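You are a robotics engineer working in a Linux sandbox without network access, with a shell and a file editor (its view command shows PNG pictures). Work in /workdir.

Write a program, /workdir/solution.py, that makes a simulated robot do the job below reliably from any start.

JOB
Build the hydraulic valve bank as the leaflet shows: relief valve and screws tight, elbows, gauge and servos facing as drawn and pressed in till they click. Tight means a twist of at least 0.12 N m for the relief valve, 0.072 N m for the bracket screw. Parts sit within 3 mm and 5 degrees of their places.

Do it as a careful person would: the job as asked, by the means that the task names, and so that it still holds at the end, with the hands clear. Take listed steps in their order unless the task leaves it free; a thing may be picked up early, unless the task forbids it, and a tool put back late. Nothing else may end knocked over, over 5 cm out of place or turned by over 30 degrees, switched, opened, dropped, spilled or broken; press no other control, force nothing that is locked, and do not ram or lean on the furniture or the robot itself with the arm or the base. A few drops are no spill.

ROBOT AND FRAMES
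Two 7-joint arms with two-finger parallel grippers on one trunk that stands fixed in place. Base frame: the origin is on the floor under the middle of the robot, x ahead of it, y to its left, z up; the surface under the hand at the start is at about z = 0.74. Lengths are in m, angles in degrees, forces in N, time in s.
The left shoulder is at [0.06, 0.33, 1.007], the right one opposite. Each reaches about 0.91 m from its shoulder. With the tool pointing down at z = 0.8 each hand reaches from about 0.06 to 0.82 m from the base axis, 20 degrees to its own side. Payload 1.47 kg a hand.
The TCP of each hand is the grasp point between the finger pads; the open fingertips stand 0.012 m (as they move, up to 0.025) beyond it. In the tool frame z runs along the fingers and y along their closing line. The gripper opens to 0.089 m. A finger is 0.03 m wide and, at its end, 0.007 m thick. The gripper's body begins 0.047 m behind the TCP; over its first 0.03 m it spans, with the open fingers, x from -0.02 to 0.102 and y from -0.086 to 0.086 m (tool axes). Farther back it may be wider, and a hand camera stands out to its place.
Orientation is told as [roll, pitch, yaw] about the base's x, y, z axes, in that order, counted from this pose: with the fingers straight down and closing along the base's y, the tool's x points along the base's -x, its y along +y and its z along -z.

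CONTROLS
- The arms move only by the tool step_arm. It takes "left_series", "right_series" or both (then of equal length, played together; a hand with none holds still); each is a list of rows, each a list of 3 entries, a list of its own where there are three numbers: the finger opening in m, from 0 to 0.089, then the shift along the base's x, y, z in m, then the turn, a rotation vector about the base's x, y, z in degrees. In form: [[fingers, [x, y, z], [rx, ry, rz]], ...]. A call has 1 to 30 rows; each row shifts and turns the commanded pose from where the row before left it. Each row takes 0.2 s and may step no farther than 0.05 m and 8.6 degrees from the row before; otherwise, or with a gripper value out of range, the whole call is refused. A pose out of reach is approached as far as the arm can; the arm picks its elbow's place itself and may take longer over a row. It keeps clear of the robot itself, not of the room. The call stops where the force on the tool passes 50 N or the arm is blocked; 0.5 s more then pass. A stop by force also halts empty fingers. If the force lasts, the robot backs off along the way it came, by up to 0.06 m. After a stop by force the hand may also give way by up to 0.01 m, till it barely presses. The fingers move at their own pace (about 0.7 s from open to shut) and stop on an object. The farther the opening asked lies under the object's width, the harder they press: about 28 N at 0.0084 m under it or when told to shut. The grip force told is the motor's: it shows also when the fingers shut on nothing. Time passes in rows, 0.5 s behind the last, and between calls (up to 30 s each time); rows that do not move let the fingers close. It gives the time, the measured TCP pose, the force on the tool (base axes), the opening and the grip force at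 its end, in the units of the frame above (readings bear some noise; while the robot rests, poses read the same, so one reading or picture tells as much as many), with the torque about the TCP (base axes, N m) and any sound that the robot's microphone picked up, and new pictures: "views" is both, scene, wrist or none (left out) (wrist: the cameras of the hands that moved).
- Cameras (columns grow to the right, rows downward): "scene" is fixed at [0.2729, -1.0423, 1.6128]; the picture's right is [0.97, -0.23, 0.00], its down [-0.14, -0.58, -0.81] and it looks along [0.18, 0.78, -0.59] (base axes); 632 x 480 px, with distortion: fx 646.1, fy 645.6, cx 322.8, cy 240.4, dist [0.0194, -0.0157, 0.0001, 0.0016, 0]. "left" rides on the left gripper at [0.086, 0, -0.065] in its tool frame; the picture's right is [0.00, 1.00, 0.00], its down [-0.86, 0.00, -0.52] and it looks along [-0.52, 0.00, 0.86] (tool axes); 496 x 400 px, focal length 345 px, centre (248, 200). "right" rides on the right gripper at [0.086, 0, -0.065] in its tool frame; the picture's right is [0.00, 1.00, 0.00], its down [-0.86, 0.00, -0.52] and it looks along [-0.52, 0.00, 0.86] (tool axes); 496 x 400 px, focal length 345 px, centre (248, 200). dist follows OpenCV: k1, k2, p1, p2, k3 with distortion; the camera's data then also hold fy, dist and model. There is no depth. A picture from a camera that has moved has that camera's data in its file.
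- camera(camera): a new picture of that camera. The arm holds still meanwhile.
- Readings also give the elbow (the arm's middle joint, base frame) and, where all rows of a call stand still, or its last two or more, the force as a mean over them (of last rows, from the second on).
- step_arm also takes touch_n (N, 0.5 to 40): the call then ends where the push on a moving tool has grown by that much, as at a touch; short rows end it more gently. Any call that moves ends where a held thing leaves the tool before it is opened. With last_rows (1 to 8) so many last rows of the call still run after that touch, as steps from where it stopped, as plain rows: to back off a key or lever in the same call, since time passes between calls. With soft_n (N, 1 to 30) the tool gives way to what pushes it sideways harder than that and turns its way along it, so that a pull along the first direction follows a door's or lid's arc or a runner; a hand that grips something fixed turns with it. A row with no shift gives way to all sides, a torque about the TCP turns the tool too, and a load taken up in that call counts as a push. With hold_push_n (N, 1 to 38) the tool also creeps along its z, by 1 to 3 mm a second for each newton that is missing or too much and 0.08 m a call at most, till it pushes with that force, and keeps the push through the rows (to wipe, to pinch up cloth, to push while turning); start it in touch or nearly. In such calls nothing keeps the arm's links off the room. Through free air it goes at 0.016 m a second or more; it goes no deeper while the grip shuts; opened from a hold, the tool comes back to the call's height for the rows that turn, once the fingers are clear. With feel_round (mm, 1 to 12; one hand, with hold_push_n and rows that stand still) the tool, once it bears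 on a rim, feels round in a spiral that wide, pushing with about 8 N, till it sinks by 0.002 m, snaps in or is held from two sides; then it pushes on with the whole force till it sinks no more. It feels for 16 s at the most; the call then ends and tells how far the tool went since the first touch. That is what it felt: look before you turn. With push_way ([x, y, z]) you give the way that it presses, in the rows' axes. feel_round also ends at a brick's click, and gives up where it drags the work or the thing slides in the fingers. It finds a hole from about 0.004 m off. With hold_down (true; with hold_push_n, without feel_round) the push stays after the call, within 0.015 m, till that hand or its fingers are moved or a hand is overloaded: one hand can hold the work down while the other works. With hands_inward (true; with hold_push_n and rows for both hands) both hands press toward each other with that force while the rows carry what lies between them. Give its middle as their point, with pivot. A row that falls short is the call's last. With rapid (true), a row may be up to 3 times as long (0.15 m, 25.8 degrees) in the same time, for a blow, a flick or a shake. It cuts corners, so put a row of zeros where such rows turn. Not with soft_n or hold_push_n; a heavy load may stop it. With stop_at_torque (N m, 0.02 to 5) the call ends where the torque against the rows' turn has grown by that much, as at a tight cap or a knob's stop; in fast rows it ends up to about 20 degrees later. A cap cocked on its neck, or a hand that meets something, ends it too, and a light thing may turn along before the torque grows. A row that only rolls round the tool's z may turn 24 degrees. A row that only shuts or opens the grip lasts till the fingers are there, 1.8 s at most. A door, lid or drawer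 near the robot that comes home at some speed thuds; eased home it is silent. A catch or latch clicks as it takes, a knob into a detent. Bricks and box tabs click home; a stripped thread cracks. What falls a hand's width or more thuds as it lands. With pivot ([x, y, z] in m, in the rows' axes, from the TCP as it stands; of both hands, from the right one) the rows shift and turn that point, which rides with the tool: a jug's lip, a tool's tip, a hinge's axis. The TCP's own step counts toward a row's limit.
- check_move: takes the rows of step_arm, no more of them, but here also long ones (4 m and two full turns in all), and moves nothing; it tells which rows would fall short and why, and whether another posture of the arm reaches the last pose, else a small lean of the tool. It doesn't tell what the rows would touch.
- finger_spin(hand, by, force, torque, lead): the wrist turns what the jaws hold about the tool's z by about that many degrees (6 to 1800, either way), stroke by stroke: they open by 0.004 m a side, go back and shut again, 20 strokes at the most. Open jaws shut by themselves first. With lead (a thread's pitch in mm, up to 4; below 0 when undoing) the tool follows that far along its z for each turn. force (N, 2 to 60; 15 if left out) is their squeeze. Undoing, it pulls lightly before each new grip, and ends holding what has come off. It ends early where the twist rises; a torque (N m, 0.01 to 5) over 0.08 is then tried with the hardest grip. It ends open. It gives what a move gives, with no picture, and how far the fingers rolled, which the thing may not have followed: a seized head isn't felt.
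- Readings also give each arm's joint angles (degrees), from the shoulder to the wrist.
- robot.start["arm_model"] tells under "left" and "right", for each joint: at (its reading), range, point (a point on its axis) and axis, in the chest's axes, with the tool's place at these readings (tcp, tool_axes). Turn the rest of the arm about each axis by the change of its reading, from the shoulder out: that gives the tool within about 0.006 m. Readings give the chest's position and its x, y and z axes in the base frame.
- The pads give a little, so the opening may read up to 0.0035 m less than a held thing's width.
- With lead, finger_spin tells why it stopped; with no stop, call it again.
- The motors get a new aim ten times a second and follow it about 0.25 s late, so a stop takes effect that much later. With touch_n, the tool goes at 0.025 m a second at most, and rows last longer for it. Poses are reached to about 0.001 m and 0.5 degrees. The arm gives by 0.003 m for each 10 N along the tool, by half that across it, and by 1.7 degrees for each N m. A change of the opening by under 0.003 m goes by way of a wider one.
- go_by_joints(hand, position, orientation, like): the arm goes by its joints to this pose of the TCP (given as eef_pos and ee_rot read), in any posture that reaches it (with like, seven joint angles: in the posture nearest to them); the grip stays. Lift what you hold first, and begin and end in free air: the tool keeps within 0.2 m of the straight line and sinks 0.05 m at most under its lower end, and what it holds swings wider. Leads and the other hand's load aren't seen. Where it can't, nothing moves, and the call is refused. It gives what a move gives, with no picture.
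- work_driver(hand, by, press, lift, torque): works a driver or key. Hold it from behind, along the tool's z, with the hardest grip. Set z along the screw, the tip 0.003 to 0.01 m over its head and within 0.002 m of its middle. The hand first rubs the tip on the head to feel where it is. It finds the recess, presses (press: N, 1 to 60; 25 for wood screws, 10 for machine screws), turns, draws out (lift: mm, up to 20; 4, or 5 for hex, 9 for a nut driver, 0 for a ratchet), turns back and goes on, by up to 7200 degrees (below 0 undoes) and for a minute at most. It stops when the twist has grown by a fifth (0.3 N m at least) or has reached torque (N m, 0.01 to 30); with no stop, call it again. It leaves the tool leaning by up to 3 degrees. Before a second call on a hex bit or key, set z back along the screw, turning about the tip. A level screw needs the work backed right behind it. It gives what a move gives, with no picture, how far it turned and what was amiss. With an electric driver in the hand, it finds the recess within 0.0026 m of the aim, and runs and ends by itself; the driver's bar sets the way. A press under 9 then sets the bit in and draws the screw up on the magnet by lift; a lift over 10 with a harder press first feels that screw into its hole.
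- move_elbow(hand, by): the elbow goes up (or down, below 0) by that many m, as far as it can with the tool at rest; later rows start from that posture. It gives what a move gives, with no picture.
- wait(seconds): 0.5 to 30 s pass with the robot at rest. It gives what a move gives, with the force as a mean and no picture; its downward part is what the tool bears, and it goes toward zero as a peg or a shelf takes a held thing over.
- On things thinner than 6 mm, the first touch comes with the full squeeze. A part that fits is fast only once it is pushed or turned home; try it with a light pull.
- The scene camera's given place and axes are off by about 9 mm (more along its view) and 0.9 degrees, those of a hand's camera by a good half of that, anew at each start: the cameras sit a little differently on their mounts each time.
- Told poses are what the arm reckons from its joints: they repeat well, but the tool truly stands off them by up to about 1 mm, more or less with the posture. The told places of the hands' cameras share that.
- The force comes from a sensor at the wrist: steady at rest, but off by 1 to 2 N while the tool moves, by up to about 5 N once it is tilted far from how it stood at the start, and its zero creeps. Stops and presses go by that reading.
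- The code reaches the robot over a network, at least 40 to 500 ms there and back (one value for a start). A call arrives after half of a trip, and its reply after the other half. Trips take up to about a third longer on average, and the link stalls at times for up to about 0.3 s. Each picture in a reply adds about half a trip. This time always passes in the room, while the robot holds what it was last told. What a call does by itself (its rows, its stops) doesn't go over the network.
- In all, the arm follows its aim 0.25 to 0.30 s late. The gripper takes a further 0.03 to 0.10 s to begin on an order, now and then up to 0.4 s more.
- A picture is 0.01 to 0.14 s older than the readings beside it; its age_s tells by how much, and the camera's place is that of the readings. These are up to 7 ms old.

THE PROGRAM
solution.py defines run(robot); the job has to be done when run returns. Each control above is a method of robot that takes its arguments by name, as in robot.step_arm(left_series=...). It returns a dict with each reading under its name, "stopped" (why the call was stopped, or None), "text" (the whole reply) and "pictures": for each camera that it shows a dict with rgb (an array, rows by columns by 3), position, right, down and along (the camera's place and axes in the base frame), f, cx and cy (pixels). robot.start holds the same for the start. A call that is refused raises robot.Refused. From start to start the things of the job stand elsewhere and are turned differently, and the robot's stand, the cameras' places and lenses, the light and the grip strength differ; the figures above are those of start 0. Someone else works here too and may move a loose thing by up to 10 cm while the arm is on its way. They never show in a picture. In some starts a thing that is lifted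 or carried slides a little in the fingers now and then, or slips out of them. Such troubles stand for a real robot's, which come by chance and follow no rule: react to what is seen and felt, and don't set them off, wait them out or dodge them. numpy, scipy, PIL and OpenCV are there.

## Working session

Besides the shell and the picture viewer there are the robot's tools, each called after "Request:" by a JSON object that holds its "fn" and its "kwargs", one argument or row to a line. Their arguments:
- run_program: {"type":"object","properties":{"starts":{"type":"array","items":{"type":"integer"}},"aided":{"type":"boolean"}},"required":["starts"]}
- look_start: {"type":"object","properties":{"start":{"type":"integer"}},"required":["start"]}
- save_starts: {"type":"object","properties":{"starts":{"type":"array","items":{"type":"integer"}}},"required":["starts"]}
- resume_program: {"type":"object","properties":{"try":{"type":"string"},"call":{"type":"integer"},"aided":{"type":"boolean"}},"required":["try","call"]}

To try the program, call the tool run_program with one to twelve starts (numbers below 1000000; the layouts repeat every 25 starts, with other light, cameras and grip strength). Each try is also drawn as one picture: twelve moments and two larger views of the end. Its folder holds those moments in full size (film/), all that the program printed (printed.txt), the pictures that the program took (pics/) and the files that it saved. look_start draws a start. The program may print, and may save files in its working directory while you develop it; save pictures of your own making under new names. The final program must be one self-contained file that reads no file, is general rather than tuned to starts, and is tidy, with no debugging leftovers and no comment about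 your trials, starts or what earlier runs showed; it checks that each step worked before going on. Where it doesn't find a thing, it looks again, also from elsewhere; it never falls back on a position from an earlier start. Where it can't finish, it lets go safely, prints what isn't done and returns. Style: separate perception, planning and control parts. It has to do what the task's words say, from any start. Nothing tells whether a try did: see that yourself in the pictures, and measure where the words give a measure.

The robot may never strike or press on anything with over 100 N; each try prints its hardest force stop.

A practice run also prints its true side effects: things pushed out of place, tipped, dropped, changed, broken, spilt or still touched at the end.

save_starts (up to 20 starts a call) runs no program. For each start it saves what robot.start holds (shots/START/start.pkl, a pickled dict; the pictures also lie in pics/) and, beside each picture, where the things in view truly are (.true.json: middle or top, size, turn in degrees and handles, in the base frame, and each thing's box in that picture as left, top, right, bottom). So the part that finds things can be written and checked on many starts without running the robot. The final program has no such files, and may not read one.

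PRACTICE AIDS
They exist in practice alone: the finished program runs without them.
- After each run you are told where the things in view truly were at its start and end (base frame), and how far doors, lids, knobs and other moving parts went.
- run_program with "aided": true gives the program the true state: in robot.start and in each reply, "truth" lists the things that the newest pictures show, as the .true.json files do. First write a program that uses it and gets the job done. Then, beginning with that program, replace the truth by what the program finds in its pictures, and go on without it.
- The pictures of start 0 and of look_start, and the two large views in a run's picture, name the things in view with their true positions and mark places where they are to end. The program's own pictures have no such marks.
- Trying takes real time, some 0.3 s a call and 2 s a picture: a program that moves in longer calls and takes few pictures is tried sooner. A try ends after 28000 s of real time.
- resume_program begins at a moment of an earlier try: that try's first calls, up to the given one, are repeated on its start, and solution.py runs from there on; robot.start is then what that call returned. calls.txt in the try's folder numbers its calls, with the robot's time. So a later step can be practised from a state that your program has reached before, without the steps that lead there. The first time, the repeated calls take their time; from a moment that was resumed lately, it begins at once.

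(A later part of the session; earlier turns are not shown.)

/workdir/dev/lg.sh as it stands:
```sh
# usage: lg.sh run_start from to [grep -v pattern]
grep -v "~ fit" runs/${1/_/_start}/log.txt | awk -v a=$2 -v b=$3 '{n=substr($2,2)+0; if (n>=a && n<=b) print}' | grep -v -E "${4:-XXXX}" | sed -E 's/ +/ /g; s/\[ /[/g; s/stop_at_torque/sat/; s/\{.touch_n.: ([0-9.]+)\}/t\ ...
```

Request:
{"fn": "run_program", "kwargs": {
  "starts": [144,152,155,132,133,135,136,149,137,139],
  "aided": true
}}

```text
start 144: the program ran to its end; ended at 1992 s after 1252 calls; force stops 0; side effects: none; picture: runs/052_start144/film.png
truly, at the start (base frame, m): valve block middle [0.658, 0.013, 0.767], turned 87.0 degrees; valve spool middle [0.783, 0.256, 0.756], turned -22.0 degrees; shaft coupling middle [0.794, 0.158, 0.748], turned -85.0 degrees; valve spool middle [0.505, -0.004, 0.756], turned 109.0 degrees; shaft coupling middle [0.63, 0.153, 0.748], turned 71.0 degrees; valve spool middle [0.526, 0.337, 0.756], turned -5.0 degrees; shaft coupling middle [0.589, -0.056, 0.748], turned 8.0 degrees; servo plate middle [0.806, -0.032, 0.754], turned -99.0 degrees; valve servo middle [0.797, 0.096, 0.747], turned -42.0 degrees; valve servo middle [0.543, 0.057, 0.747], turned 52.0 degrees; valve servo middle [0.568, -0.004, 0.747], turned -168.0 degrees; red elbow middle [0.525, -0.15, 0.746], turned 86.0 degrees; blue elbow middle [0.626, -0.305, 0.746], turned -44.0 degrees; pressure gauge middle [0.511, -0.319, 0.754], turned -135.0 degrees; relief valve middle [0.598, -0.369, 0.754], turned -158.0 degrees; bracket screw middle [0.499, 0.129, 0.748], turned -152.0 degrees
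truly, at the end (base frame, m): valve block middle [0.659, 0.011, 0.767], turned 85.0 degrees; servo plate middle [0.641, 0.013, 0.794], turned 85.0 degrees; valve servo middle [0.639, -0.023, 0.802], turned 85.0 degrees; valve servo middle [0.646, 0.049, 0.802], turned 85.0 degrees; valve servo middle [0.642, 0.013, 0.802], turned 85.0 degrees; red elbow middle [0.686, -0.052, 0.766], turned 84.0 degrees; blue elbow middle [0.697, 0.069, 0.766], turned 85.0 degrees; pressure gauge middle [0.685, -0.012, 0.766], turned 84.0 degrees; relief valve middle [0.689, 0.03, 0.767], turned -112.0 degrees; bracket screw middle [0.631, -0.053, 0.794], turned -99.0 degrees; quick coupler middle [0.571, -0.574, 0.756], turned -100.0 degrees; lifting magnet middle [0.57, -0.675, 0.762], turned -90.0 degrees; breaker attachment middle [0.697, -0.646, 0.756], turned -35.0 degrees
The valve bank is built.

start 152: the program ran to its end; ended at 2015 s after 1112 calls; force stops 0; side effects: none; picture: runs/052_start152/film.png
truly, at the start (base frame, m): valve block middle [0.55, -0.067, 0.767], turned -112.0 degrees; valve spool middle [0.662, 0.279, 0.756], turned 44.0 degrees; shaft coupling middle [0.726, 0.232, 0.748], turned 123.0 degrees; valve spool middle [0.664, 0.06, 0.756], turned -101.0 degrees; shaft coupling middle [0.539, 0.317, 0.748], turned -32.0 degrees; valve spool middle [0.667, 0.182, 0.756], turned 133.0 degrees; shaft coupling middle [0.549, 0.204, 0.748], turned -43.0 degrees; servo plate middle [0.692, -0.07, 0.754], turned -108.0 degrees; valve servo middle [0.731, 0.168, 0.747], turned -161.0 degrees; valve servo middle [0.539, 0.134, 0.747], turned -47.0 degrees; valve servo middle [0.427, -0.063, 0.747], turned 81.0 degrees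; red elbow middle [0.508, -0.372, 0.746], turned -147.0 degrees; blue elbow middle [0.546, -0.366, 0.746], turned -141.0 degrees; pressure gauge middle [0.407, -0.384, 0.754], turned 116.0 degrees; bracket screw middle [0.607, 0.066, 0.748], turned 4.0 degrees; bracket screw middle [0.454, -0.38, 0.748], turned -150.0 degrees
truly, at the end (base frame, m): valve block middle [0.547, -0.075, 0.767], turned -116.0 degrees; valve spool middle [0.539, -0.112, 0.761], turned -133.0 degrees; shaft coupling middle [0.555, -0.08, 0.78], turned -23.0 degrees; valve spool middle [0.571, -0.047, 0.761], turned -120.0 degrees; shaft coupling middle [0.539, -0.112, 0.78], turned 9.0 degrees; valve spool middle [0.555, -0.079, 0.761], turned -144.0 degrees; shaft coupling middle [0.571, -0.047, 0.78], turned 50.0 degrees; servo plate middle [0.563, -0.083, 0.794], turned -116.0 degrees; valve servo middle [0.578, -0.05, 0.802], turned -116.0 degrees; valve servo middle [0.562, -0.083, 0.802], turned -116.0 degrees; valve servo middle [0.546, -0.115, 0.802], turned -117.0 degrees; red elbow middle [0.544, -0.006, 0.766], turned -115.0 degrees; blue elbow middle [0.49, -0.115, 0.766], turned -117.0 degrees; pressure gauge middle [0.531, -0.044, 0.766], turned -115.0 degrees; relief valve middle [0.512, -0.081, 0.767], turned -76.0 degrees; bracket screw middle [0.536, -0.145, 0.794], turned 12.0 degrees
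The valve bank is built.

start 155: the program ran to its end; ended at 1906 s after 1141 calls; force stops 0; side effects: none; picture: runs/052_start155/film.png
truly, at the start (base frame, m): valve block middle [0.566, 0.062, 0.767], turned -86.0 degrees; valve spool middle [0.504, 0.379, 0.756], turned 93.0 degrees; shaft coupling middle [0.726, 0.271, 0.748], turned 161.0 degrees; valve spool middle [0.509, 0.296, 0.756], turned 50.0 degrees; shaft coupling middle [0.523, 0.196, 0.748], turned -86.0 degrees; valve spool middle [0.403, -0.003, 0.756], turned -78.0 degrees; shaft coupling middle [0.557, 0.247, 0.748], turned -146.0 degrees; servo plate middle [0.684, -0.008, 0.754], turned -115.0 degrees; valve servo middle [0.437, 0.126, 0.747], turned 29.0 degrees; valve servo middle [0.471, 0.029, 0.747], turned 109.0 degrees; valve servo middle [0.596, 0.429, 0.747], turned 87.0 degrees; red elbow middle [0.41, -0.099, 0.746], turned -56.0 degrees; blue elbow middle [0.511, -0.184, 0.746], turned 60.0 degrees; pressure gauge middle [0.523, -0.31, 0.754], turned 153.0 degrees; relief valve middle [0.522, -0.069, 0.754], turned 36.0 degrees; bracket screw middle [0.485, 0.09, 0.748], turned -110.0 degrees
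truly, at the end (base frame, m): valve block middle [0.565, 0.061, 0.767], turned -90.0 degrees; servo plate middle [0.582, 0.061, 0.794], turned -90.0 degrees; valve servo middle [0.581, 0.061, 0.802], turned -90.0 degrees; valve servo middle [0.581, 0.025, 0.802], turned -90.0 degrees; valve servo middle [0.582, 0.097, 0.802], turned -90.0 degrees; red elbow middle [0.532, 0.122, 0.766], turned -89.0 degrees; blue elbow middle [0.532, 0.0, 0.766], turned -89.0 degrees; pressure gauge middle [0.536, 0.082, 0.766], turned -90.0 degrees; relief valve middle [0.537, 0.04, 0.767], turned -23.0 degrees; bracket screw middle [0.586, 0.128, 0.794], turned 1.0 degrees; lifting magnet middle [0.47, -0.625, 0.762], turned -90.0 degrees; quick coupler middle [0.471, -0.524, 0.756], turned -100.0 degrees; breaker attachment middle [0.597, -0.596, 0.756], turned -35.0 degrees
The valve bank is built.

start 132: the program ran to its end; ended at 1750 s after 964 calls; force stops 0; side effects: none; picture: runs/052_start132/film.png
truly, at the start (base frame, m): valve block middle [0.565, 0.037, 0.767], turned -95.0 degrees; valve spool middle [0.403, 0.204, 0.756], turned 148.0 degrees; shaft coupling middle [0.477, 0.338, 0.748], turned -123.0 degrees; valve spool middle [0.689, 0.164, 0.756], turned 96.0 degrees; shaft coupling middle [0.464, 0.071, 0.748], turned 30.0 degrees; valve spool middle [0.436, -0.098, 0.756], turned 9.0 degrees; shaft coupling middle [0.683, 0.096, 0.748], turned -103.0 degrees; servo plate middle [0.673, -0.02, 0.754], turned -95.0 degrees; valve servo middle [0.55, 0.355, 0.747], turned -163.0 degrees; valve servo middle [0.475, -0.026, 0.747], turned 174.0 degrees; valve servo middle [0.734, 0.329, 0.747], turned 15.0 degrees; red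 elbow middle [0.493, -0.089, 0.746], turned -98.0 degrees; blue elbow middle [0.419, -0.038, 0.746], turned 22.0 degrees; pressure gauge middle [0.6, -0.111, 0.754], turned 98.0 degrees; relief valve middle [0.419, -0.304, 0.754], turned -90.0 degrees; bracket screw middle [0.754, 0.033, 0.748], turned 10.0 degrees
truly, at the end (base frame, m): valve block middle [0.566, 0.033, 0.767], turned -97.0 degrees; servo plate middle [0.583, 0.031, 0.794], turned -97.0 degrees; valve servo middle [0.582, 0.031, 0.802], turned -97.0 degrees; valve servo middle [0.578, -0.005, 0.802], turned -97.0 degrees; valve servo middle [0.587, 0.067, 0.802], turned -97.0 degrees; red elbow middle [0.54, 0.097, 0.766], turned -96.0 degrees; blue elbow middle [0.526, -0.024, 0.766], turned -96.0 degrees; pressure gauge middle [0.54, 0.057, 0.766], turned -97.0 degrees; relief valve middle [0.535, 0.015, 0.767], turned -159.0 degrees; bracket screw middle [0.595, 0.097, 0.794], turned -21.0 degrees; quick coupler middle [0.471, -0.574, 0.756], turned -100.0 degrees; lifting magnet middle [0.47, -0.675, 0.762], turned -90.0 degrees; breaker attachment middle [0.597, -0.646, 0.756], turned -35.0 degrees; cross screwdriver middle [0.646, -0.302, 0.841], turned -109.0 degrees
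The valve bank is built.

start 133: the program ran to its end; ended at 3374 s after 1774 calls; force stops 0; side effects: none; picture: runs/052_start133/film.png
truly, at the start (base frame, m): valve block middle [0.542, -0.022, 0.767], turned 79.0 degrees; valve spool middle [0.425, 0.173, 0.756], turned -62.0 degrees; shaft coupling middle [0.64, 0.064, 0.748], turned 59.0 degrees; valve spool middle [0.438, 0.302, 0.756], turned 144.0 degrees; shaft coupling middle [0.7, 0.2, 0.748], turned 38.0 degrees; valve spool middle [0.5, 0.308, 0.756], turned -103.0 degrees; shaft coupling middle [0.513, -0.146, 0.748], turned -100.0 degrees; servo plate middle [0.672, -0.044, 0.754], turned -92.0 degrees; valve servo middle [0.594, 0.336, 0.747], turned -113.0 degrees; valve servo middle [0.549, 0.179, 0.747], turned -46.0 degrees; valve servo middle [0.675, 0.278, 0.747], turned 107.0 degrees; red elbow middle [0.53, -0.294, 0.746], turned 170.0 degrees; blue elbow middle [0.694, -0.168, 0.746], turned 52.0 degrees; pressure gauge middle [0.41, -0.043, 0.754], turned 67.0 degrees; relief valve middle [0.436, -0.405, 0.754], turned 143.0 degrees; bracket screw middle [0.487, -0.38, 0.748], turned 177.0 degrees
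truly, at the end (base frame, m): valve block middle [0.543, -0.022, 0.767], turned 77.0 degrees; valve spool middle [0.526, -0.054, 0.761], turned 178.0 degrees; shaft coupling middle [0.534, -0.02, 0.78], turned -59.0 degrees; valve spool middle [0.542, 0.016, 0.761], turned -167.0 degrees; shaft coupling middle [0.542, 0.016, 0.78], turned 119.0 degrees; valve spool middle [0.534, -0.019, 0.761], turned -15.0 degrees; shaft coupling middle [0.526, -0.054, 0.78], turned -90.0 degrees; servo plate middle [0.526, -0.017, 0.794], turned 77.0 degrees; valve servo middle [0.594, 0.336, 0.747], turned -113.0 degrees; valve servo middle [0.549, 0.179, 0.747], turned -46.0 degrees; valve servo middle [0.675, 0.278, 0.747], turned 107.0 degrees; red elbow middle [0.561, -0.089, 0.766], turned 77.0 degrees; blue elbow middle [0.589, 0.03, 0.766], turned 77.0 degrees; pressure gauge middle [0.566, -0.049, 0.766], turned 75.0 degrees; relief valve middle [0.576, -0.008, 0.767], turned -110.0 degrees; bracket screw middle [0.507, -0.082, 0.794], turned 133.0 degrees
Not done: bracket screw 2, servo 1, servo 2, servo 3

start 135: the program ran to its end; ended at 1806 s after 1128 calls; force stops 0; side effects: none; picture: runs/052_start135/film.png
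truly, at the start (base frame, m): valve block middle [0.615, 0.097, 0.767], turned -91.0 degrees; valve spool middle [0.72, 0.343, 0.756], turned -174.0 degrees; shaft coupling middle [0.502, 0.061, 0.748], turned -6.0 degrees; valve spool middle [0.472, 0.267, 0.756], turned 80.0 degrees; shaft coupling middle [0.462, -0.005, 0.748], turned -8.0 degrees; valve spool middle [0.731, 0.391, 0.756], turned -70.0 degrees; shaft coupling middle [0.511, 0.241, 0.748], turned 136.0 degrees; servo plate middle [0.725, 0.101, 0.754], turned -75.0 degrees; valve servo middle [0.47, 0.165, 0.747], turned -37.0 degrees; valve servo middle [0.679, 0.437, 0.747], turned -22.0 degrees; valve servo middle [0.58, 0.242, 0.747], turned -47.0 degrees; red elbow middle [0.452, -0.098, 0.746], turned -64.0 degrees; blue elbow middle [0.508, -0.27, 0.746], turned 16.0 degrees; pressure gauge middle [0.51, 0.0, 0.754], turned -90.0 degrees; relief valve middle [0.522, 0.152, 0.754], turned -52.0 degrees; bracket screw middle [0.625, -0.225, 0.748], turned 25.0 degrees
truly, at the end (base frame, m): valve block middle [0.612, 0.095, 0.767], turned -99.0 degrees; servo plate middle [0.63, 0.092, 0.794], turned -99.0 degrees; valve servo middle [0.623, 0.057, 0.802], turned -99.0 degrees; valve servo middle [0.634, 0.128, 0.802], turned -99.0 degrees; valve servo middle [0.629, 0.092, 0.802], turned -99.0 degrees; red elbow middle [0.589, 0.16, 0.766], turned -98.0 degrees; blue elbow middle [0.57, 0.04, 0.766], turned -98.0 degrees; pressure gauge middle [0.587, 0.12, 0.766], turned -99.0 degrees; relief valve middle [0.581, 0.078, 0.767], turned 173.0 degrees; bracket screw middle [0.644, 0.158, 0.794], turned 50.0 degrees; lifting magnet middle [0.52, -0.575, 0.762], turned -90.0 degrees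; quick coupler middle [0.521, -0.474, 0.756], turned -100.0 degrees; breaker attachment middle [0.647, -0.546, 0.756], turned -35.0 degrees; spool block middle [0.503, 0.339, 0.752], turned -89.0 degrees
The valve bank is built.

start 136: the program ran to its end; ended at 1964 s after 1147 calls; force stops 0; side effects: none; picture: runs/052_start136/film.png
truly, at the start (base frame, m): valve block middle [0.602, -0.071, 0.767], turned -113.0 degrees; valve spool middle [0.449, 0.17, 0.756], turned 170.0 degrees; shaft coupling middle [0.645, 0.306, 0.748], turned -75.0 degrees; valve spool middle [0.599, 0.121, 0.756], turned -6.0 degrees; shaft coupling middle [0.481, -0.038, 0.748], turned -172.0 degrees; valve spool middle [0.542, 0.144, 0.756], turned -31.0 degrees; shaft coupling middle [0.607, 0.241, 0.748], turned 43.0 degrees; servo plate middle [0.736, -0.065, 0.754], turned -94.0 degrees; valve servo middle [0.782, 0.074, 0.747], turned 42.0 degrees; valve servo middle [0.559, 0.065, 0.747], turned 58.0 degrees; valve servo middle [0.466, -0.109, 0.747], turned 166.0 degrees; red elbow middle [0.483, -0.189, 0.747], turned 37.0 degrees; blue elbow middle [0.515, -0.409, 0.746], turned -33.0 degrees; pressure gauge middle [0.607, -0.308, 0.754], turned 91.0 degrees; relief valve middle [0.561, -0.414, 0.754], turned 34.0 degrees; bracket screw middle [0.502, 0.052, 0.748], turned 140.0 degrees
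truly, at the end (base frame, m): valve block middle [0.603, -0.073, 0.767], turned -115.0 degrees; shaft coupling middle [0.626, -0.045, 0.78], turned -174.0 degrees; servo plate middle [0.618, -0.08, 0.794], turned -115.0 degrees; valve servo middle [0.632, -0.047, 0.802], turned -115.0 degrees; valve servo middle [0.617, -0.08, 0.802], turned -115.0 degrees; valve servo middle [0.602, -0.113, 0.802], turned -115.0 degrees; red elbow middle [0.599, -0.004, 0.766], turned -115.0 degrees; pressure gauge middle [0.586, -0.042, 0.766], turned -116.0 degrees; relief valve middle [0.568, -0.08, 0.767], turned -102.0 degrees; bracket screw middle [0.651, -0.022, 0.794], turned 120.0 degrees; quick coupler middle [0.521, -0.624, 0.756], turned -100.0 degrees; lifting magnet middle [0.52, -0.725, 0.762], turned -90.0 degrees; breaker attachment middle [0.647, -0.696, 0.756], turned -35.0 degrees
The valve bank is built.

start 149: the program ran to its end; ended at 1826 s after 1138 calls; force stops 0; side effects: none; picture: runs/052_start149/film.png
truly, at the start (base frame, m): valve block middle [0.649, -0.039, 0.767], turned -99.0 degrees; valve spool middle [0.529, 0.181, 0.756], turned -179.0 degrees; shaft coupling middle [0.81, 0.121, 0.748], turned 47.0 degrees; valve spool middle [0.515, 0.232, 0.756], turned -159.0 degrees; shaft coupling middle [0.555, 0.033, 0.748], turned 106.0 degrees; valve spool middle [0.524, -0.036, 0.756], turned -92.0 degrees; shaft coupling middle [0.641, 0.086, 0.748], turned 151.0 degrees; servo plate middle [0.781, 0.014, 0.754], turned -90.0 degrees; valve servo middle [0.58, 0.316, 0.747], turned -72.0 degrees; valve servo middle [0.808, 0.209, 0.747], turned -177.0 degrees; valve servo middle [0.707, 0.315, 0.747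], turned 144.0 degrees; red elbow middle [0.521, -0.217, 0.746], turned 154.0 degrees; blue elbow middle [0.547, -0.13, 0.746], turned -34.0 degrees; pressure gauge middle [0.522, -0.341, 0.754], turned -108.0 degrees; relief valve middle [0.609, -0.407, 0.754], turned -59.0 degrees; bracket screw middle [0.522, -0.085, 0.748], turned -34.0 degrees
truly, at the end (base frame, m): valve block middle [0.645, -0.043, 0.767], turned -102.0 degrees; servo plate middle [0.662, -0.046, 0.794], turned -102.0 degrees; valve servo middle [0.668, -0.011, 0.802], turned -102.0 degrees; valve servo middle [0.653, -0.082, 0.802], turned -102.0 degrees; valve servo middle [0.661, -0.046, 0.802], turned -101.0 degrees; red elbow middle [0.625, 0.024, 0.766], turned -103.0 degrees; blue elbow middle [0.6, -0.096, 0.766], turned -102.0 degrees; pressure gauge middle [0.621, -0.017, 0.766], turned -102.0 degrees; relief valve middle [0.613, -0.058, 0.767], turned -58.0 degrees; bracket screw middle [0.679, 0.018, 0.794], turned 129.0 degrees; quick coupler middle [0.571, -0.624, 0.756], turned -100.0 degrees; lifting magnet middle [0.57, -0.725, 0.762], turned -90.0 degrees; breaker attachment middle [0.697, -0.696, 0.756], turned -35.0 degrees
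The valve bank is built.

start 137: the program ran to its end; ended at 1506 s after 982 calls; force stops 0; side effects: none; picture: runs/052_start137/film.png
truly, at the start (base frame, m): valve block middle [0.506, -0.392, 0.767], turned -92.0 degrees; valve spool middle [0.677, -0.127, 0.756], turned -138.0 degrees; shaft coupling middle [0.674, -0.241, 0.748], turned 63.0 degrees; valve spool middle [0.793, -0.252, 0.756], turned 96.0 degrees; shaft coupling middle [0.38, -0.347, 0.748], turned -102.0 degrees; valve spool middle [0.732, -0.458, 0.756], turned -81.0 degrees; shaft coupling middle [0.393, -0.436, 0.748], turned -134.0 degrees; servo plate middle [0.58, -0.51, 0.754], turned -135.0 degrees; valve servo middle [0.877, -0.392, 0.747], turned 157.0 degrees; valve servo middle [0.77, -0.424, 0.747], turned 57.0 degrees; valve servo middle [0.694, -0.407, 0.747], turned -79.0 degrees; red elbow middle [0.597, -0.567, 0.746], turned 140.0 degrees; blue elbow middle [0.279, -0.44, 0.746], turned -77.0 degrees; pressure gauge middle [0.173, -0.617, 0.754], turned -148.0 degrees; relief valve middle [0.505, -0.582, 0.754], turned -85.0 degrees; bracket screw middle [0.414, -0.517, 0.748], turned 47.0 degrees
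truly, at the end (base frame, m): valve block middle [0.507, -0.393, 0.767], turned -92.0 degrees; servo plate middle [0.524, -0.394, 0.794], turned -92.0 degrees; valve servo middle [0.522, -0.43, 0.802], turned -92.0 degrees; valve servo middle [0.524, -0.358, 0.802], turned -92.0 degrees; valve servo middle [0.523, -0.394, 0.802], turned -92.0 degrees; red elbow middle [0.476, -0.331, 0.766], turned -92.0 degrees; blue elbow middle [0.472, -0.453, 0.766], turned -92.0 degrees; pressure gauge middle [0.479, -0.371, 0.766], turned -92.0 degrees; relief valve middle [0.478, -0.413, 0.767], turned -1.0 degrees; bracket screw middle [0.53, -0.327, 0.794], turned -72.0 degrees; bracket screw middle [0.526, -0.461, 0.794], turned -59.0 degrees; electric cross screwdriver middle [0.442, -0.689, 0.899], turned -136.0 degrees; way bar (green end pushed in: it drives in; red: o middle [0.439, -0.686, 0.848], slid to 0.005 (shut -0.005, open 0.005); cross screwdriver middle [0.383, -0.748, 0.841], turned -136.0 degrees; electric cross screwdriver shaft middle [0.442, -0.689, 0.795], turned to 0.0 degrees (shut 0.0, open 360.0); screw block middle [0.361, -0.559, 0.749], turned -135.0 degrees
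truly, parts that move: way bar (green end pushed in: it drives in; red: o slides from -5 (shut) to 5 (open) mm: 5 at the start, 5 to 5 on the way, 5 at the end; electric cross screwdriver shaft turns from 0 (shut) to 360 (open) degrees: 0 at the start, 0 to 0 on the way, 0 at the end
The valve bank is built.

start 139: the program ran to its end; ended at 1752 s after 1116 calls; force stops 0; side effects: none; picture: runs/052_start139/film.png
truly, at the start (base frame, m): valve block middle [0.59, 0.077, 0.767], turned 53.0 degrees; valve spool middle [0.493, 0.4, 0.756], turned 153.0 degrees; shaft coupling middle [0.46, 0.262, 0.748], turned 24.0 degrees; valve spool middle [0.733, 0.317, 0.756], turned -173.0 degrees; shaft coupling middle [0.567, 0.247, 0.748], turned -124.0 degrees; valve spool middle [0.79, 0.117, 0.756], turned -40.0 degrees; shaft coupling middle [0.813, 0.249, 0.748], turned 153.0 degrees; servo plate middle [0.719, 0.087, 0.754], turned -94.0 degrees; valve servo middle [0.67, 0.465, 0.747], turned -85.0 degrees; valve servo middle [0.572, 0.437, 0.747], turned 7.0 degrees; valve servo middle [0.758, 0.208, 0.747], turned 105.0 degrees; red elbow middle [0.638, 0.209, 0.746], turned -171.0 degrees; blue elbow middle [0.577, -0.208, 0.746], turned -62.0 degrees; pressure gauge middle [0.642, -0.164, 0.754], turned 132.0 degrees; relief valve middle [0.581, -0.236, 0.754], turned 102.0 degrees; bracket screw middle [0.465, -0.174, 0.748], turned -2.0 degrees
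truly, at the end (base frame, m): valve block middle [0.592, 0.075, 0.767], turned 49.0 degrees; servo plate middle [0.579, 0.087, 0.794], turned 49.0 degrees; valve servo middle [0.556, 0.059, 0.802], turned 49.0 degrees; valve servo middle [0.58, 0.086, 0.802], turned 49.0 degrees; valve servo middle [0.603, 0.114, 0.802], turned 50.0 degrees; blue elbow middle [0.657, 0.1, 0.766], turned 51.0 degrees; pressure gauge middle [0.6, 0.041, 0.766], turned 49.0 degrees; relief valve middle [0.628, 0.073, 0.767], turned -65.0 degrees; lifting magnet middle [0.52, -0.575, 0.762], turned -90.0 degrees; quick coupler middle [0.521, -0.474, 0.756], turned -100.0 degrees; breaker attachment middle [0.647, -0.546, 0.756], turned -35.0 degrees; spool block middle [0.52, 0.315, 0.752], turned -90.0 degrees
The valve bank is built.
```

```bash
cd /workdir && for n in 144 152 155 132 133 135 136 149 137 139; do echo "== $n"; grep PRINT runs/052_start$n/log.txt | cut -c1-110; done
```

```text
== 144
 494.8 #314   PRINT blue elbow: the blue elbow is not where it was
 608.0 #365   PRINT blue elbow: the block is not where it was
1369.7 #848   PRINT bracket screw 2: the screw has not found its hole
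1752.3 #1102  PRINT servo 2: the part has slipped out of the fingers
1992.0 #1250 PRINT The valve bank is built.
== 152
 902.9 #488   PRINT bracket screw 1: the bracket screw is not where it was
1202.7 #666   PRINT bracket screw 2: the bracket screw is not where it was
1217.4 #674   PRINT bracket screw 2: the bracket screw is not where it was
2014.9 #1108 PRINT The valve bank is built.
== 155
 114.3 #66    PRINT relief valve: the fingers did not shut squarely on the part
1906.1 #1140 PRINT The valve bank is built.
== 132
1750.3 #963  PRINT The valve bank is built.
== 133
 836.1 #423   PRINT red elbow: the fingers did not shut squarely on the part
1202.1 #611   PRINT bracket screw 1: the screw has not found its hole
2131.9 #1144  PRINT bracket screw 1: the screw does not go down
2140.3 #1148  PRINT bracket screw 1: the bracket screw 1 is not in its seat
2660.0 #1416  PRINT bracket screw 2: the bracket screw is not where it was
2750.6 #1458  PRINT bracket screw 2: the bracket screw is not where it was
2763.7 #1466  PRINT bracket screw 2: the bracket screw is not where it was
3374.1 #1772 PRINT Not done: bracket screw 2, servo 1, servo 2, servo 3
== 135
 354.6 #229   PRINT coupling 2: the fingers did not shut squarely on the part
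1222.1 #750   PRINT bracket screw 2: stopped in row 1 (right hand): the held thing left the tool; the commande
1805.5 #1126 PRINT The valve bank is built.
== 136
 443.1 #255   PRINT coupling 2: the part has slipped out of the fingers
 575.5 #338   PRINT blue elbow: the fingers did not shut squarely on the part
1963.7 #1147 PRINT The valve bank is built.
== 149
 290.6 #189   PRINT spool 3: the part has slipped out of the fingers
1557.1 #958   PRINT servo 3: the servo 3 did not go in
1631.9 #1017  PRINT servo 3: the servo 3 did not go in
1731.9 #1069  PRINT servo 2: the part has tipped in the fingers
1825.6 #1137 PRINT The valve bank is built.
== 137
1505.6 #981  PRINT The valve bank is built.
== 139
1751.6 #1113 PRINT The valve bank is built.
```

```bash
cd /workdir && grep -n "fill" runs/052_start133/log.txt | cut -c1-80 | tail -4; cat dev/lg2.sh; bash dev/lg2.sh 052_133 0 99999 | sed -n '/fill bracket screw 2/,$p' | cut -c1-190 | head -90
```

```text
577:1003.9 #497  fill gauge
639:1075.6 #538  fill servo plate
688:1128.9 #570  fill bracket screw 1
1038:2509.7 #1348 fill bracket screw 2
# brief log: decisions only
W=${W:-175} bash dev/lg.sh $1 $2 $3 "moved|travel|park| off |step|HELD kept|follow|find_placed|STROKE|^[0-9. ]+#[0-9]+ (fetch|drag) ${4:+|$4}" | cut -d' ' -f2- | sed -E 's/\.[0-9]([] ])/\1/g; s/\. / /g; s/\.\]/]/g'
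#1348 fill bracket screw 2
#1348 look_for bracket screw
#1348 survey
#1391 examine bracket screw m0.62 [510 -108 744] yaw-107 up[99 0 17] e[3 2 0] tyaw-3 tilt78
#1399 = search (bracket screw m0.64 [507 -111 744] yaw-104 up[98 0 17] e[-0 -33 -50] tyaw133 tilt0) 
#1399 fetch bracket screw m0.64 [507 -111 744] yaw-104 up[98 0 17] e[-0 -33 -50] tyaw133 tilt0 bracket screw 2
#1399 = grasp None 
#1399 = dragging (right [508 -123 772] tilt0 q[25 22 0 123 0 34 -65], [0 -0 0]) 
#1399 drag bracket screw m0.64 [507 -111 744] yaw-104 up[98 0 17] e[-0 -33 -50] tyaw133 tilt0 right [508 -123 772] tilt0 q[25 22 0 123 0 34 -65] [
#1409 examine bracket screw m0.64 [525 -141 744] yaw-104 up[98 0 17] e[17 -63 -50] tyaw133 tilt0
#1416 = search () 
#1416 PRINT bracket screw 2: the bracket screw is not where it was
#1416 look_for bracket screw
#1420 = search (bracket screw m0.60 [512 -114 744] yaw-119 up[98 0 17] e[3 -35 -50] tyaw133 tilt0) 
#1420 examine bracket screw m0.60 [512 -114 744] yaw-119 up[98 0 17] e[3 -35 -50] tyaw133 tilt0
#1426 = search (bracket screw m0.56 [511 -112 744] yaw-117 up[98 0 17] e[2 -34 -50] tyaw133 tilt0) 
#1426 fetch bracket screw m0.56 [511 -112 744] yaw-117 up[98 0 17] e[2 -34 -50] tyaw133 tilt0 bracket screw 2
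#1426 = grasp None 
#1426 = dragging (left [509 -123 772] tilt0 q[40 46 7 83 -7 52 124], [0 -0 0]) 
#1426 drag bracket screw m0.56 [511 -112 744] yaw-117 up[98 0 17] e[2 -34 -50] tyaw133 tilt0 left [509 -123 772] tilt0 q[40 46 7 83 -7 52 124] [0 
#1436 examine bracket screw m0.56 [529 -142 744] yaw-117 up[98 0 17] e[20 -64 -50] tyaw133 tilt0
#1443 = search (bracket screw m0.59 [516 -118 744] yaw-134 up[99 0 17] e[6 -39 -50] tyaw133 tilt0) 
#1443 fetch bracket screw m0.59 [516 -118 744] yaw-134 up[99 0 17] e[6 -39 -50] tyaw133 tilt0 bracket screw 2
#1443 = grasp None 
#1443 = dragging (left [517 -130 772] tilt0 q[41 48 6 79 -6 53 138], [0 -0 0]) 
#1443 drag bracket screw m0.59 [516 -118 744] yaw-134 up[99 0 17] e[6 -39 -50] tyaw133 tilt0 left [517 -130 772] tilt0 q[41 48 6 79 -6 53 138] [0 
#1451 examine bracket screw m0.59 [534 -148 744] yaw-134 up[99 0 17] e[24 -69 -50] tyaw133 tilt0
#1458 = search () 
#1458 PRINT bracket screw 2: the bracket screw is not where it was
#1458 look_for bracket screw
#1462 = search (bracket screw m0.47 [535 17 802] yaw-174 up[99 0 17] e[25 99 7] tyaw133 tilt0) 
#1462 examine bracket screw m0.47 [535 17 802] yaw-174 up[99 0 17] e[25 99 7] tyaw133 tilt0
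#1466 = search () 
#1466 PRINT bracket screw 2: the bracket screw is not where it was
#1466 look_for bracket screw
#1470 = search () 
#1470 look_for bracket screw
#1470 survey
#1510 examine bracket screw m0.52 [522 -117 744] yaw-132 up[98 -1 17] e[4 3 0] tyaw162 tilt78
#1517 = search (bracket screw m0.60 [520 -121 744] yaw-168 up[98 7 17] e[10 -41 -50] tyaw133 tilt0) 
#1517 fetch bracket screw m0.60 [520 -121 744] yaw-168 up[98 7 17] e[10 -41 -50] tyaw133 tilt0 bracket screw 2
#1517 = grasp None 
#1517 = dragging (left [523 -131 773] tilt20 q[45 44 6 89 -33 43 -3], [0 -0 0]) 
#1517 drag bracket screw m0.60 [520 -121 744] yaw-168 up[98 7 17] e[10 -41 -50] tyaw133 tilt0 left [523 -131 773] tilt20 q[45 44 6 89 -33 43 -3] [0
#1527 examine bracket screw m0.60 [520 -121 744] yaw-168 up[98 7 17] e[10 -41 -50] tyaw133 tilt0
#1535 = search (bracket screw m0.69 [517 -121 744] yaw-145 up[98 0 17] e[7 -41 -50] tyaw133 tilt0) 
#1535 fetch bracket screw m0.69 [517 -121 744] yaw-145 up[98 0 17] e[7 -41 -50] tyaw133 tilt0 bracket screw 2
#1535 = grasp None 
#1535 = dragging (left [521 -131 773] tilt20 q[45 44 6 89 -33 43 -2], [0 -0 0]) 
#1535 drag bracket screw m0.69 [517 -121 744] yaw-145 up[98 0 17] e[7 -41 -50] tyaw133 tilt0 left [521 -131 773] tilt20 q[45 44 6 89 -33 43 -2] [0.
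#1540 examine bracket screw m0.69 [517 -121 744] yaw-145 up[98 0 17] e[7 -41 -50] tyaw133 tilt0
#1548 = search (bracket screw m0.71 [515 -122 743] yaw-149 up[98 0 17] e[4 -42 -51 ] tyaw133 tilt0) 
#1548 fetch bracket screw m0.71 [515 -122 743] yaw-149 up[98 0 17] e[4 -42 -51 ] tyaw133 tilt0 bracket screw 2
#1548 = grasp None 
#1548 = grasp (left [512 -124 767] tilt0 q[41 47 6 82 -6 51 138], hold w18 slant80 [2 2 22] ROUGH) [6s]
#1556 = squaring 0 
#1558 = seating None 
#1558 lay_down bracket screw 2
#1558 = laying [450 24 744] up[98 0 17] 
#1565 examine bracket screw m0.00 [450 24 744] yaw59 up[98 0 17] e[-54 110 -50] tyaw133 tilt0
#1572 = search (bracket screw m0.73 [454 22 744] yaw104 up[98 0 17] e[-53 108 -50] tyaw133 tilt0) 
#1572 fetch bracket screw m0.73 [454 22 744] yaw104 up[98 0 17] e[-53 108 -50] tyaw133 tilt0 bracket screw 2
#1572 = grasp (left [457 12 768] tilt10 q[30 23 8 127 9 23 -47], hold w9 slant90 [-15 0 21]) [11s]
#1578 = squaring 0 
#1580 = seating None 
#1580 lay_down bracket screw 2
#1580 = laying [552 109 744] up[100 0 0] [7s]
#1587 examine bracket screw m0.00 [552 109 744] yaw-90 up[100 0 0] e[45 187 -49] tyaw133 tilt0
#1595 = search (bracket screw m0.61 [552 107 744] yaw-88 up[98 0 17] e[45 185 -50] tyaw133 tilt0) 
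#1595 fetch bracket screw m0.61 [552 107 744] yaw-88 up[98 0 17] e[45 185 -50] tyaw133 tilt0 bracket screw 2
#1595 = grasp (left [551 121 766] tilt60 q[-4 37 8 115 76 57 -147], hold w9 slant20 [-12 -0 23]) 
#1602 = squaring 0 
#1604 = seating (0, 0.008) 
#1604 insert bracket screw 2 0 0.008
#1617 check bracket screw 2
#1618 ~ seated 254 (v1618) bracket screw m0.77 [536 47 801] yaw77 up[0 0 100] e[29 129 3] tyaw133 tilt0
#1618 fasten bracket screw 2 -200
#1618 = last_grip (right [536 47 824] tilt0 q[35 35 4 92 -3 53 -142], hold w9 slant0 [0 -0 27], -200) 
#1626 ~ seated 256 (v1626) bracket screw m0.79 [537 48 799] yaw77 up[0 0 100] e[30 130 1] tyaw133 tilt0
#1772 PRINT Not done: bracket screw 2, servo 1, servo 2, servo 3
#1772 END real 4270.328119754791 cpu 351.233999183 MB 378
```

```bash
cd /workdir && bash dev/lg2.sh 052_133 570 1348 | cut -c1-170 | head -70; grep STROKE runs/052_start133/log.txt | awk -F'#' '{print $2}' | sed -n '14,75p' | cut -c1-80 | tr -s ' ' | paste -sd'|' | cut -c1-3000
```

```text
#570 ~ seated 161 (v570) servo plate m0.98 [525 -17 793] yaw77 up[1 0 100] e[1 -0 1] tyaw78 tilt0
#570 fill bracket screw 1
#570 examine bracket screw m0.61 [443 13 744 ] yaw-177 up[0 0 -100] e[-43 393 -0 ] tyaw177 tilt0
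#576 = search (bracket screw m0.56 [442 16 751] yaw0 up[0 0 100] e[-44 396 -0] tyaw177 tilt0) 
#576 fetch bracket screw m0.56 [442 16 751] yaw0 up[0 0 100] e[-44 396 -0] tyaw177 tilt0 bracket screw 1
#576 = grasp (right [442 16 773] tilt0 q[42 25 0 118 0 36 -33], hold w9 slant0 [0 0 21]) [3s]
#582 = squaring 0 
#584 = seating (-180, 0.005) 
#584 insert bracket screw 1 -180 0.005
#596 check bracket screw 1
#597 ~ seated 173 (v597) bracket screw m0.68 [506 -83 797] yaw76 up[0 0 100] e[19 296 45] tyaw177 tilt0
#597 fasten bracket screw 1 -200
#597 = last_grip (right [506 -83 825] tilt0 q[29 18 0 118 0 43 -48], hold w9 slant0 [-0 -0 27], -200) 
#599 ~ seated 175 (v599) bracket screw m0.63 [506 -81 803] yaw77 up[0 0 100] e[19 298 51] tyaw177 tilt0
#611 PRINT bracket screw 1: the screw has not found its hole
#611 examine bracket screw m0.00 [506 -81 803] yaw77 up[0 0 100] e[19 298 51] tyaw177 tilt0
#616 = search (bracket screw m0.56 [506 -85 800] yaw-4 up[0 0 100] e[19 294 48] tyaw177 tilt0) 
#616 fetch bracket screw m0.56 [506 -85 800] yaw-4 up[0 0 100] e[19 294 48] tyaw177 tilt0 bracket screw 1
#616 = grasp (right [506 -85 823 ] tilt0 q[29 19 0 119 0 43 -102], hold w9 slant0 [0 0 22]) 
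#624 = squaring 0 
#626 = seating (-90, 0.005) 
#626 insert bracket screw 1 -90 0.005
#674 check bracket screw 1
#675 ~ seated 186 (v675) bracket screw m0.54 [506 -81 803] yaw77 up[0 0 100] e[19 298 51] tyaw177 tilt0
#675 fasten bracket screw 1 -200
#675 = last_grip (right [506 -81 824] tilt0 q[29 19 0 118 0 43 -93], hold w9 slant0 [-0 0 27], -200) 
#677 ~ seated 188 (v677) bracket screw m0.54 [506 -81 803] yaw77 up[0 0 100] e[19 298 51] tyaw177 tilt0
#1144 PRINT bracket screw 1: the screw does not go down
#1144 check bracket screw 1
#1145 ~ seated 190 (v1145) bracket screw m0.04 [506 -81 797] yaw77 up[0 0 100] e[19 298 45] tyaw177 tilt0
#1148 ~ seated 192 (v1145, v1148) bracket screw m0.07 [506 -82 797 ] yaw77 up[0 0 100] e[19 297 45 ] tyaw177 tilt0
#1148 = search () 
#1148 PRINT bracket screw 1: the bracket screw 1 is not in its seat
#1148 look_for bracket screw
#1152 = search () 
#1152 examine bracket screw m0.62 [489 -379 751] yaw-2 up[0 0 100] e[2 0 -0] tyaw177 tilt0
#1157 = search (bracket screw m0.60 [487 -380 751] yaw3 up[0 0 100] e[-0 -0 -0] tyaw177 tilt0) 
#1157 fetch bracket screw m0.60 [487 -380 751] yaw3 up[0 0 100] e[-0 -0 -0] tyaw177 tilt0 bracket screw 1
#1157 = grasp (right [483 -387 772] tilt0 q[-8 13 0 138 0 29 109], hold w9 slant0 [-8 0 20]) [3s]
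#1164 = squaring 0 
#1166 = seating (-75, 0.0065) 
#1166 insert bracket screw 1 -75 0.0065
#1177 check bracket screw 1
#1178 ~ seated 205 (v1178) bracket screw m0.86 [506 -81 800] yaw78 up[0 0 100] e[-0 0 -2] tyaw166 tilt0
#1178 fasten bracket screw 1 -200
#1178 = last_grip (right [506 -81 824] tilt0 q[29 19 0 118 0 43 -94], hold w9 slant0 [0 -0 27], -200) 
#1180 ~ seated 207 (v1180) bracket screw m0.82 [506 -81 801] yaw77 up[0 0 100] e[-0 0 -1] tyaw166 tilt0
#1347 check bracket screw 1
#1348 ~ seated 209 (v1348) bracket screw m0.70 [507 -82 797] yaw77 up[0 0 100] e[0 -0 -0] tyaw133 tilt0
#1348 fill bracket screw 2
#1348 look_for bracket screw
#1348 survey
955 STROKE head_height 5.03 None|1034 STROKE spin 2532.72 None None|1043 STROKE head_height 5.03 None|1122 STROKE spin 2532.72 None None|1131 STROKE head_height 5.03 None|1143 STROKE spin 2532.72 None None|1186 STROKE __init__ 0.009 -200.0 None (88, 0.799, 78.0)|1195 STROKE head_height 4.63 (88, 0.799, 78.0)|1256 STROKE spin 2352.72 None (-92, 0.795, 78.0)|1265 STROKE head_height 0.23 (-92, 0.795, 78.0)|1274 STROKE resists 0.04 False (-180, 0.795, 78.0)|1283 STROKE resists 0.04 False (94, 0.794, 77.0)|1292 STROKE resists 0.04 True (70, 0.794, 78.0)|1301 STROKE resists 0.043 True (69, 0.794, 77.0)|1310 STROKE resists 0.085 False (65, 0.794, 77.0)|1319 STROKE resists 0.078 False (61, 0.794, 77.0)|1328 STROKE resists 0.072 False (59, 0.794, 77.0)|1337 STROKE resists 0.065 False (57, 0.794, 77.0)|1346 STROKE resists 0.058 True (56, 0.794, 77.0)|1632 STROKE __init__ 0.009 -200.0 None None|1641 STROKE head_height 4.73 None|1713 STROKE spin 2399.92 None None|1722 STROKE head_height -0.07 None|1731 STROKE resists 0.04 True None|1740 STROKE resists 0.043 True None|1749 STROKE resists 0.085 False None|1758 STROKE resists 0.078 False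 None|1767 STROKE resists 0.072 True None
```

```bash
cd /workdir && W=200 bash dev/lg.sh 052_133 576 690 "travel|park|STROKE spin" | cut -d' ' -f2- | cut -c1-190 | grep -v "moved" | head -90
```

```text
#576 = search (bracket screw m0.56 [442.2 16.5 751.8] yaw0.3 up[0 0 100] e[-44.8 396.5 -0.2] tyaw177.0 tilt0) 
#576 fetch bracket screw m0.56 [442.2 16.5 751.8] yaw0.3 up[0 0 100] e[-44.8 396.5 -0.2] tyaw177.0 tilt0 bracket screw 1
#576 = grasp (right [442.2 16.4 773.3] tilt0 q[42 25 0 118 0 36 -33], hold w9 slant0 [0. 0. 21.3]) [3s]
#579 ~ follow 164 (v579) bracket screw m0.60 [442.4 17.6 751.7] yaw0.3 up[0 0 100] e[-44.6 397.6 -0.3] tyaw177.0 tilt0
#580 . step t6 [442.5 17.6 789.1] f [0.1 -0.1 0.1] tz-0.02 gap16.1 g0.1 j7 -32.8 
#581 . step t4 [442.3 17.5 772.5] f [0.2 -0.1 0.3] tz-0.02 gap16.1 g0.0 j7 -32.8 
#582 = squaring 0 
#584 ~ follow 165 (v584) bracket screw m0.77 [442.7 17.7 797. ] yaw0.1 up[0 1 100] e[-44.4 397.7 45. ] tyaw177.0 tilt0
#584 HELD kept [0 1 100] e[-44.4 397.7 45.4] tyaw177.0 tilt0
#584 = seating (-180, 0.005) 
#584 insert bracket screw 1 -180 0.005
#586 ~ follow 166 (v586) bracket screw m0.82 [506.4 -82.1 844.1] yaw-102.7 up[0 0 100] e[19.4 297.9 92.1] tyaw177.0 tilt0
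#586 HELD kept [0 0 100] e[19.4 297.8 92. ] tyaw177.0 tilt0
#586 ~ follow 167 (v586) valve block m0.85 [570.2 -28. 761.9] yaw77.3 up[0 -1 100] e[0.4 -0.7] tyaw77.0
#587 . step t4 [507. -81.7 841.1] f [0.1 0.1 -0.1] tz-0.02 gap8.8 g27.9 j7 56.5 
#588 ~ follow 168 (v588) bracket screw m0.78 [507. -81.6 820.8] yaw-102.6 up[0 0 100] e[20. 298.4 68.8] tyaw177.0 tilt0
#588 HELD kept [0 0 100] e[20. 298.2 68.3] tyaw177.0 tilt0
#588 ~ follow 169 (v588) valve block m0.83 [570.5 -27.5 761.7] yaw77.3 up[0 -1 100] e[0.7 -0.3] tyaw77.0
#589 . step t4 [506.7 -81.9 834.3] f [0. 0.2 -0.2] tz-0.02 gap8.8 g28.0 j7 56.5 
#590 ~ follow 170 (v590) bracket screw m0.80 [506.7 -81.9 813.8] yaw-102.6 up[0 0 100] e[19.7 298.1 61.8] tyaw177.0 tilt0
#590 HELD kept [0 0 100] e[19.7 298. 61.5] tyaw177.0 tilt0
#590 ~ follow 171 (v590) valve block m0.82 [570.4 -27.4 761.5] yaw77.3 up[0 -1 100] e[0.6 -0.2] tyaw77.0
#591 . step t4 [506.6 -82. 832.5] f [-0.1 0.1 -0.4] tz-0.01 gap8.8 g28.4 j7 56.5 
#592 . step t4 [506.4 -82.2 832.3] f [0.1 0.2 -0.1] tz-0.03 gap8.8 g27.4 j7 56.9 
#593 . step t3 [506.3 -81.6 830.2] f [0.2 0.1 0. ] tz-0.02 gap8.8 g27.6 j7 57.0 stopped in row 4: TOUCH
#594 . step t3 [506.5 -81.8 827.1] f [0.1 -0.2 -0.2] tz-0.03 gap8.8 g27.7 j7 57.0 stopped in row 5: TOUCH
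#596 check bracket screw 1
#597 ~ follow 172 (v597) valve block m0.86 [570.2 -27.9 762. ] yaw77.3 up[0 -1 100] e[0.4 -0.7] tyaw77.0
#597 ~ seated 173 (v597) bracket screw m0.68 [506.1 -83.3 797.3] yaw76.7 up[0 0 100] e[19.1 296.7 45.3] tyaw177.0 tilt0
#597 off [-1. 0. -0.8]
#597 = find_placed 0.6652 
#597 fasten bracket screw 1 -200
#597 = last_grip (right [506.1 -83.3 825.4] tilt0 q[29 18 0 118 0 43 -48], hold w9 slant0 [-0. -0. 27.3], -200) 
#599 ~ follow 174 (v599) valve block m0.90 [569.9 -26.9 761. ] yaw77.3 up[0 -1 100] e[0.1 0.3] tyaw77.0
#599 ~ seated 175 (v599) bracket screw m0.63 [506.3 -81.5 803.8] yaw77.1 up[0 0 100] e[19.3 298.5 51.8] tyaw177.0 tilt0
#599 off [-0. -0.3 6.6]
#599 = find_placed 0.2828 
#600 . step t6 [506.1 -82.2 840.7] f [0. 0.1 0. ] tz-0.02 gap15.6 g0.1 j7 -47.7 
#601 . step t4 [506.1 -80.5 824.5] f [0. 0.4 0.1] tz-0.02 gap15.6 g0.0 j7 -48.0 
#602 . step t4 [505.8 -81.7 824.3] f [-0.2 0.2 -0.2] tz-0.02 gap15.6 g0.0 j7 -47.0 
#603 . step t3 [506. -81.6 823.8] f [-0.4 -0.3 0.1] tz-0.02 gap15.6 g0.0 j7 -47.0 stopped in row 4: TOUCH
#605 STROKE __init__ 0.009 -200.0 None None
#608 . step t3 [506.7 -81.3 834.2] f [-0.1 -0.2 0.6] tz-0.02 gap0.0 g22.7 j7 -46.9 stopped in row 11: TOUCH
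#611 PRINT bracket screw 1: the screw has not found its hole
#611 examine bracket screw m0.00 [506.3 -81.5 803.8] yaw77.1 up[0 0 100] e[19.3 298.5 51.8] tyaw177.0 tilt0
#616 = search (bracket screw m0.56 [506.7 -85.4 800.2] yaw-4.6 up[0 0 100] e[19.7 294.6 48.2] tyaw177.0 tilt0) 
#616 fetch bracket screw m0.56 [506.7 -85.4 800.2] yaw-4.6 up[0 0 100] e[19.7 294.6 48.2] tyaw177.0 tilt0 bracket screw 1
#616 = grasp (right [506.7 -85.4 823. ] tilt0 q[29 19 0 119 0 43 -102], hold w9 slant0 [0. 0. 22.8]) 
#620 ~ follow 177 (v620) bracket screw m0.73 [507.5 -87.4 800.2] yaw-4.6 up[0 0 100] e[20.5 292.6 48.2] tyaw177.0 tilt0
#621 . step t6 [507. -86.6 839.5] f [0. -0.5 -0.3] tz-0.03 gap16.5 g0.1 j7 -101.9 
#622 . step t4 [507.9 -86.8 823.7] f [0.2 0.2 -0.1] tz-0.02 gap16.5 g0.1 j7 -100.8 
#623 . step t4 [507.2 -87.7 823.7] f [0.5 0.3 2. ] tz-0.02 gap16.1 g0.1 j7 -100.9 
#624 = squaring 0 
#626 ~ follow 178 (v626) bracket screw m0.52 [507.8 -88.1 843.7] yaw-4.8 up[1 0 100] e[20.8 291.9 91.7] tyaw177.0 tilt0
#626 HELD kept [1 0 100] e[20.7 291.8 91.8] tyaw177.0 tilt0
#626 = seating (-90, 0.005) 
#626 insert bracket screw 1 -90 0.005
#628 ~ follow 179 (v628) bracket screw m0.46 [506.6 -81.1 844.2] yaw-12.5 up[0 -1 100] e[19.6 298.9 92.2] tyaw177.0 tilt0
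#628 HELD kept [0 0 100] e[19.3 298.6 92.5] tyaw177.0 tilt0
#628 ~ follow 180 (v628) valve block m0.88 [570.2 -27.2 760.9] yaw77.3 up[1 -1 100] e[0.4 0.1] tyaw77.0
#629 . step t4 [506.4 -82.1 841.5] f [-0.1 0.1 -0.3] tz-0.02 gap9.7 g27.7 j7 -92.8 
#630 ~ follow 181 (v630) bracket screw m0.53 [506.7 -81.7 817.8] yaw-13.0 up[-1 0 100] e[19.7 298.3 65.8] tyaw177.0 tilt0
#630 HELD kept [0 0 100] e[19.3 298. 66. ] tyaw177.0 tilt0
#630 ~ follow 182 (v630) valve block m0.88 [569.8 -27.1 761. ] yaw77.4 up[1 -1 100] e[-0. 0.2] tyaw77.0
#631 . step t4 [506.2 -81.4 837.1] f [0.2 0.2 -0.3] tz-0.03 gap9.7 g27.8 j7 -92.6 
#632 ~ follow 183 (v632) bracket screw m0.46 [506.5 -81.2 813.5] yaw-12.4 up[0 -1 100] e[19.5 298.7 61.5] tyaw177.0 tilt0
#632 HELD kept [0 0 100] e[19.2 298.5 61.6] tyaw177.0 tilt0
#632 ~ follow 184 (v632) valve block m0.88 [570.6 -27.3 760.1] yaw77.2 up[0 0 100] e[0.9 -0. ] tyaw77.0
#633 . step t4 [506.2 -81.7 833.9] f [0.3 0. -0.2] tz-0.02 gap9.7 g28.6 j7 -92.2 
#634 . step t4 [507.4 -82.3 833.9] f [0.4 0.2 -0.4] tz-0.02 gap9.7 g27.9 j7 -92.9 
#635 . step t3 [507.1 -81.9 828.6] f [0.3 -0.3 0.1] tz-0.04 gap9.7 g27.3 j7 -93.7 stopped in row 6: TOUCH
#636 . step t3 [507.2 -81.7 828.6] f [0.4 0.2 0.3] tz-0.03 gap9.7 g27.9 j7 -93.7 stopped in row 4: TOUCH
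#637 . step t4 [508.6 -81.9 834.1] f [-0.2 0.1 -0.4] tz-0.02 gap9.7 g28.0 j7 -93.6 
#638 . step t3 [508.9 -81.6 828.7] f [0.2 0.3 0.2] tz-0.03 gap9.7 g27.8 j7 -93.6 stopped in row 7: TOUCH
#639 . step t3 [508.6 -81.9 828.7] f [0.2 0.2 0.2] tz-0.03 gap9.7 g28.1 j7 -93.6 stopped in row 4: TOUCH
#640 . step t4 [506.4 -80.8 833.8] f [-0.1 0.4 -0.4] tz-0.03 gap9.7 g27.8 j7 -92.9 
#641 . step t3 [505.9 -81. 828.9] f [0.4 0.4 0.1] tz-0.03 gap9.7 g28.1 j7 -92.8 stopped in row 6: TOUCH
#642 . step t3 [506.1 -80.9 828.9] f [0.7 0.3 0.1] tz-0.02 gap9.7 g28.0 j7 -92.8 stopped in row 3: TOUCH
#643 . step t4 [505.6 -82.2 833.8] f [0.2 0. -0.2] tz-0.03 gap9.7 g28.2 j7 -93.5 
#644 . step t3 [506.2 -82. 828.8] f [0.3 0.1 0.2] tz-0.03 gap9.7 g28.2 j7 -93.5 stopped in row 6: TOUCH
#645 . step t3 [506.4 -81.8 828.8] f [0.2 0. -0.3] tz-0.03 gap9.7 g27.1 j7 -93.5 stopped in row 3: TOUCH
#646 . step t4 [506.5 -81.6 833.8] f [0.4 0.2 -0.4] tz-0.04 gap9.7 g28.0 j7 -93.4 
#647 . step t3 [507.4 -80.7 829. ] f [0.1 0.3 -0.1] tz-0.03 gap9.7 g28.1 j7 -93.4 stopped in row 6: TOUCH
#648 . step t3 [507.5 -80.7 829. ] f [0. -0.4 0.7] tz-0.03 gap9.7 g27.9 j7 -93.3 stopped in row 3: TOUCH
#649 . step t4 [505.2 -82.2 834.1] f [0.4 -0.1 -0.4] tz-0.03 gap9.7 g28.1 j7 -92.8 
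#650 . step t3 [505.3 -82.1 828.7] f [0. 0.2 0.1] tz-0.03 gap9.7 g28.3 j7 -92.8 stopped in row 6: TOUCH
#651 . step t3 [505.4 -82.1 828.7] f [0. 0.2 0.1] tz-0.03 gap9.7 g27.8 j7 -92.8 stopped in row 3: TOUCH
#652 . step t4 [507.2 -83.2 834. ] f [0. 0.6 -0.7] tz-0.03 gap9.7 g28.0 j7 -93.6 
#653 . step t3 [507.9 -83.2 828.7] f [0.2 0.3 0.2] tz-0.03 gap9.7 g28.0 j7 -93.6 stopped in row 6: TOUCH
#654 . step t3 [508.2 -83.1 828.7] f [0.7 0.4 0.3] tz-0.03 gap9.7 g28.2 j7 -93.6 stopped in row 3: TOUCH
```

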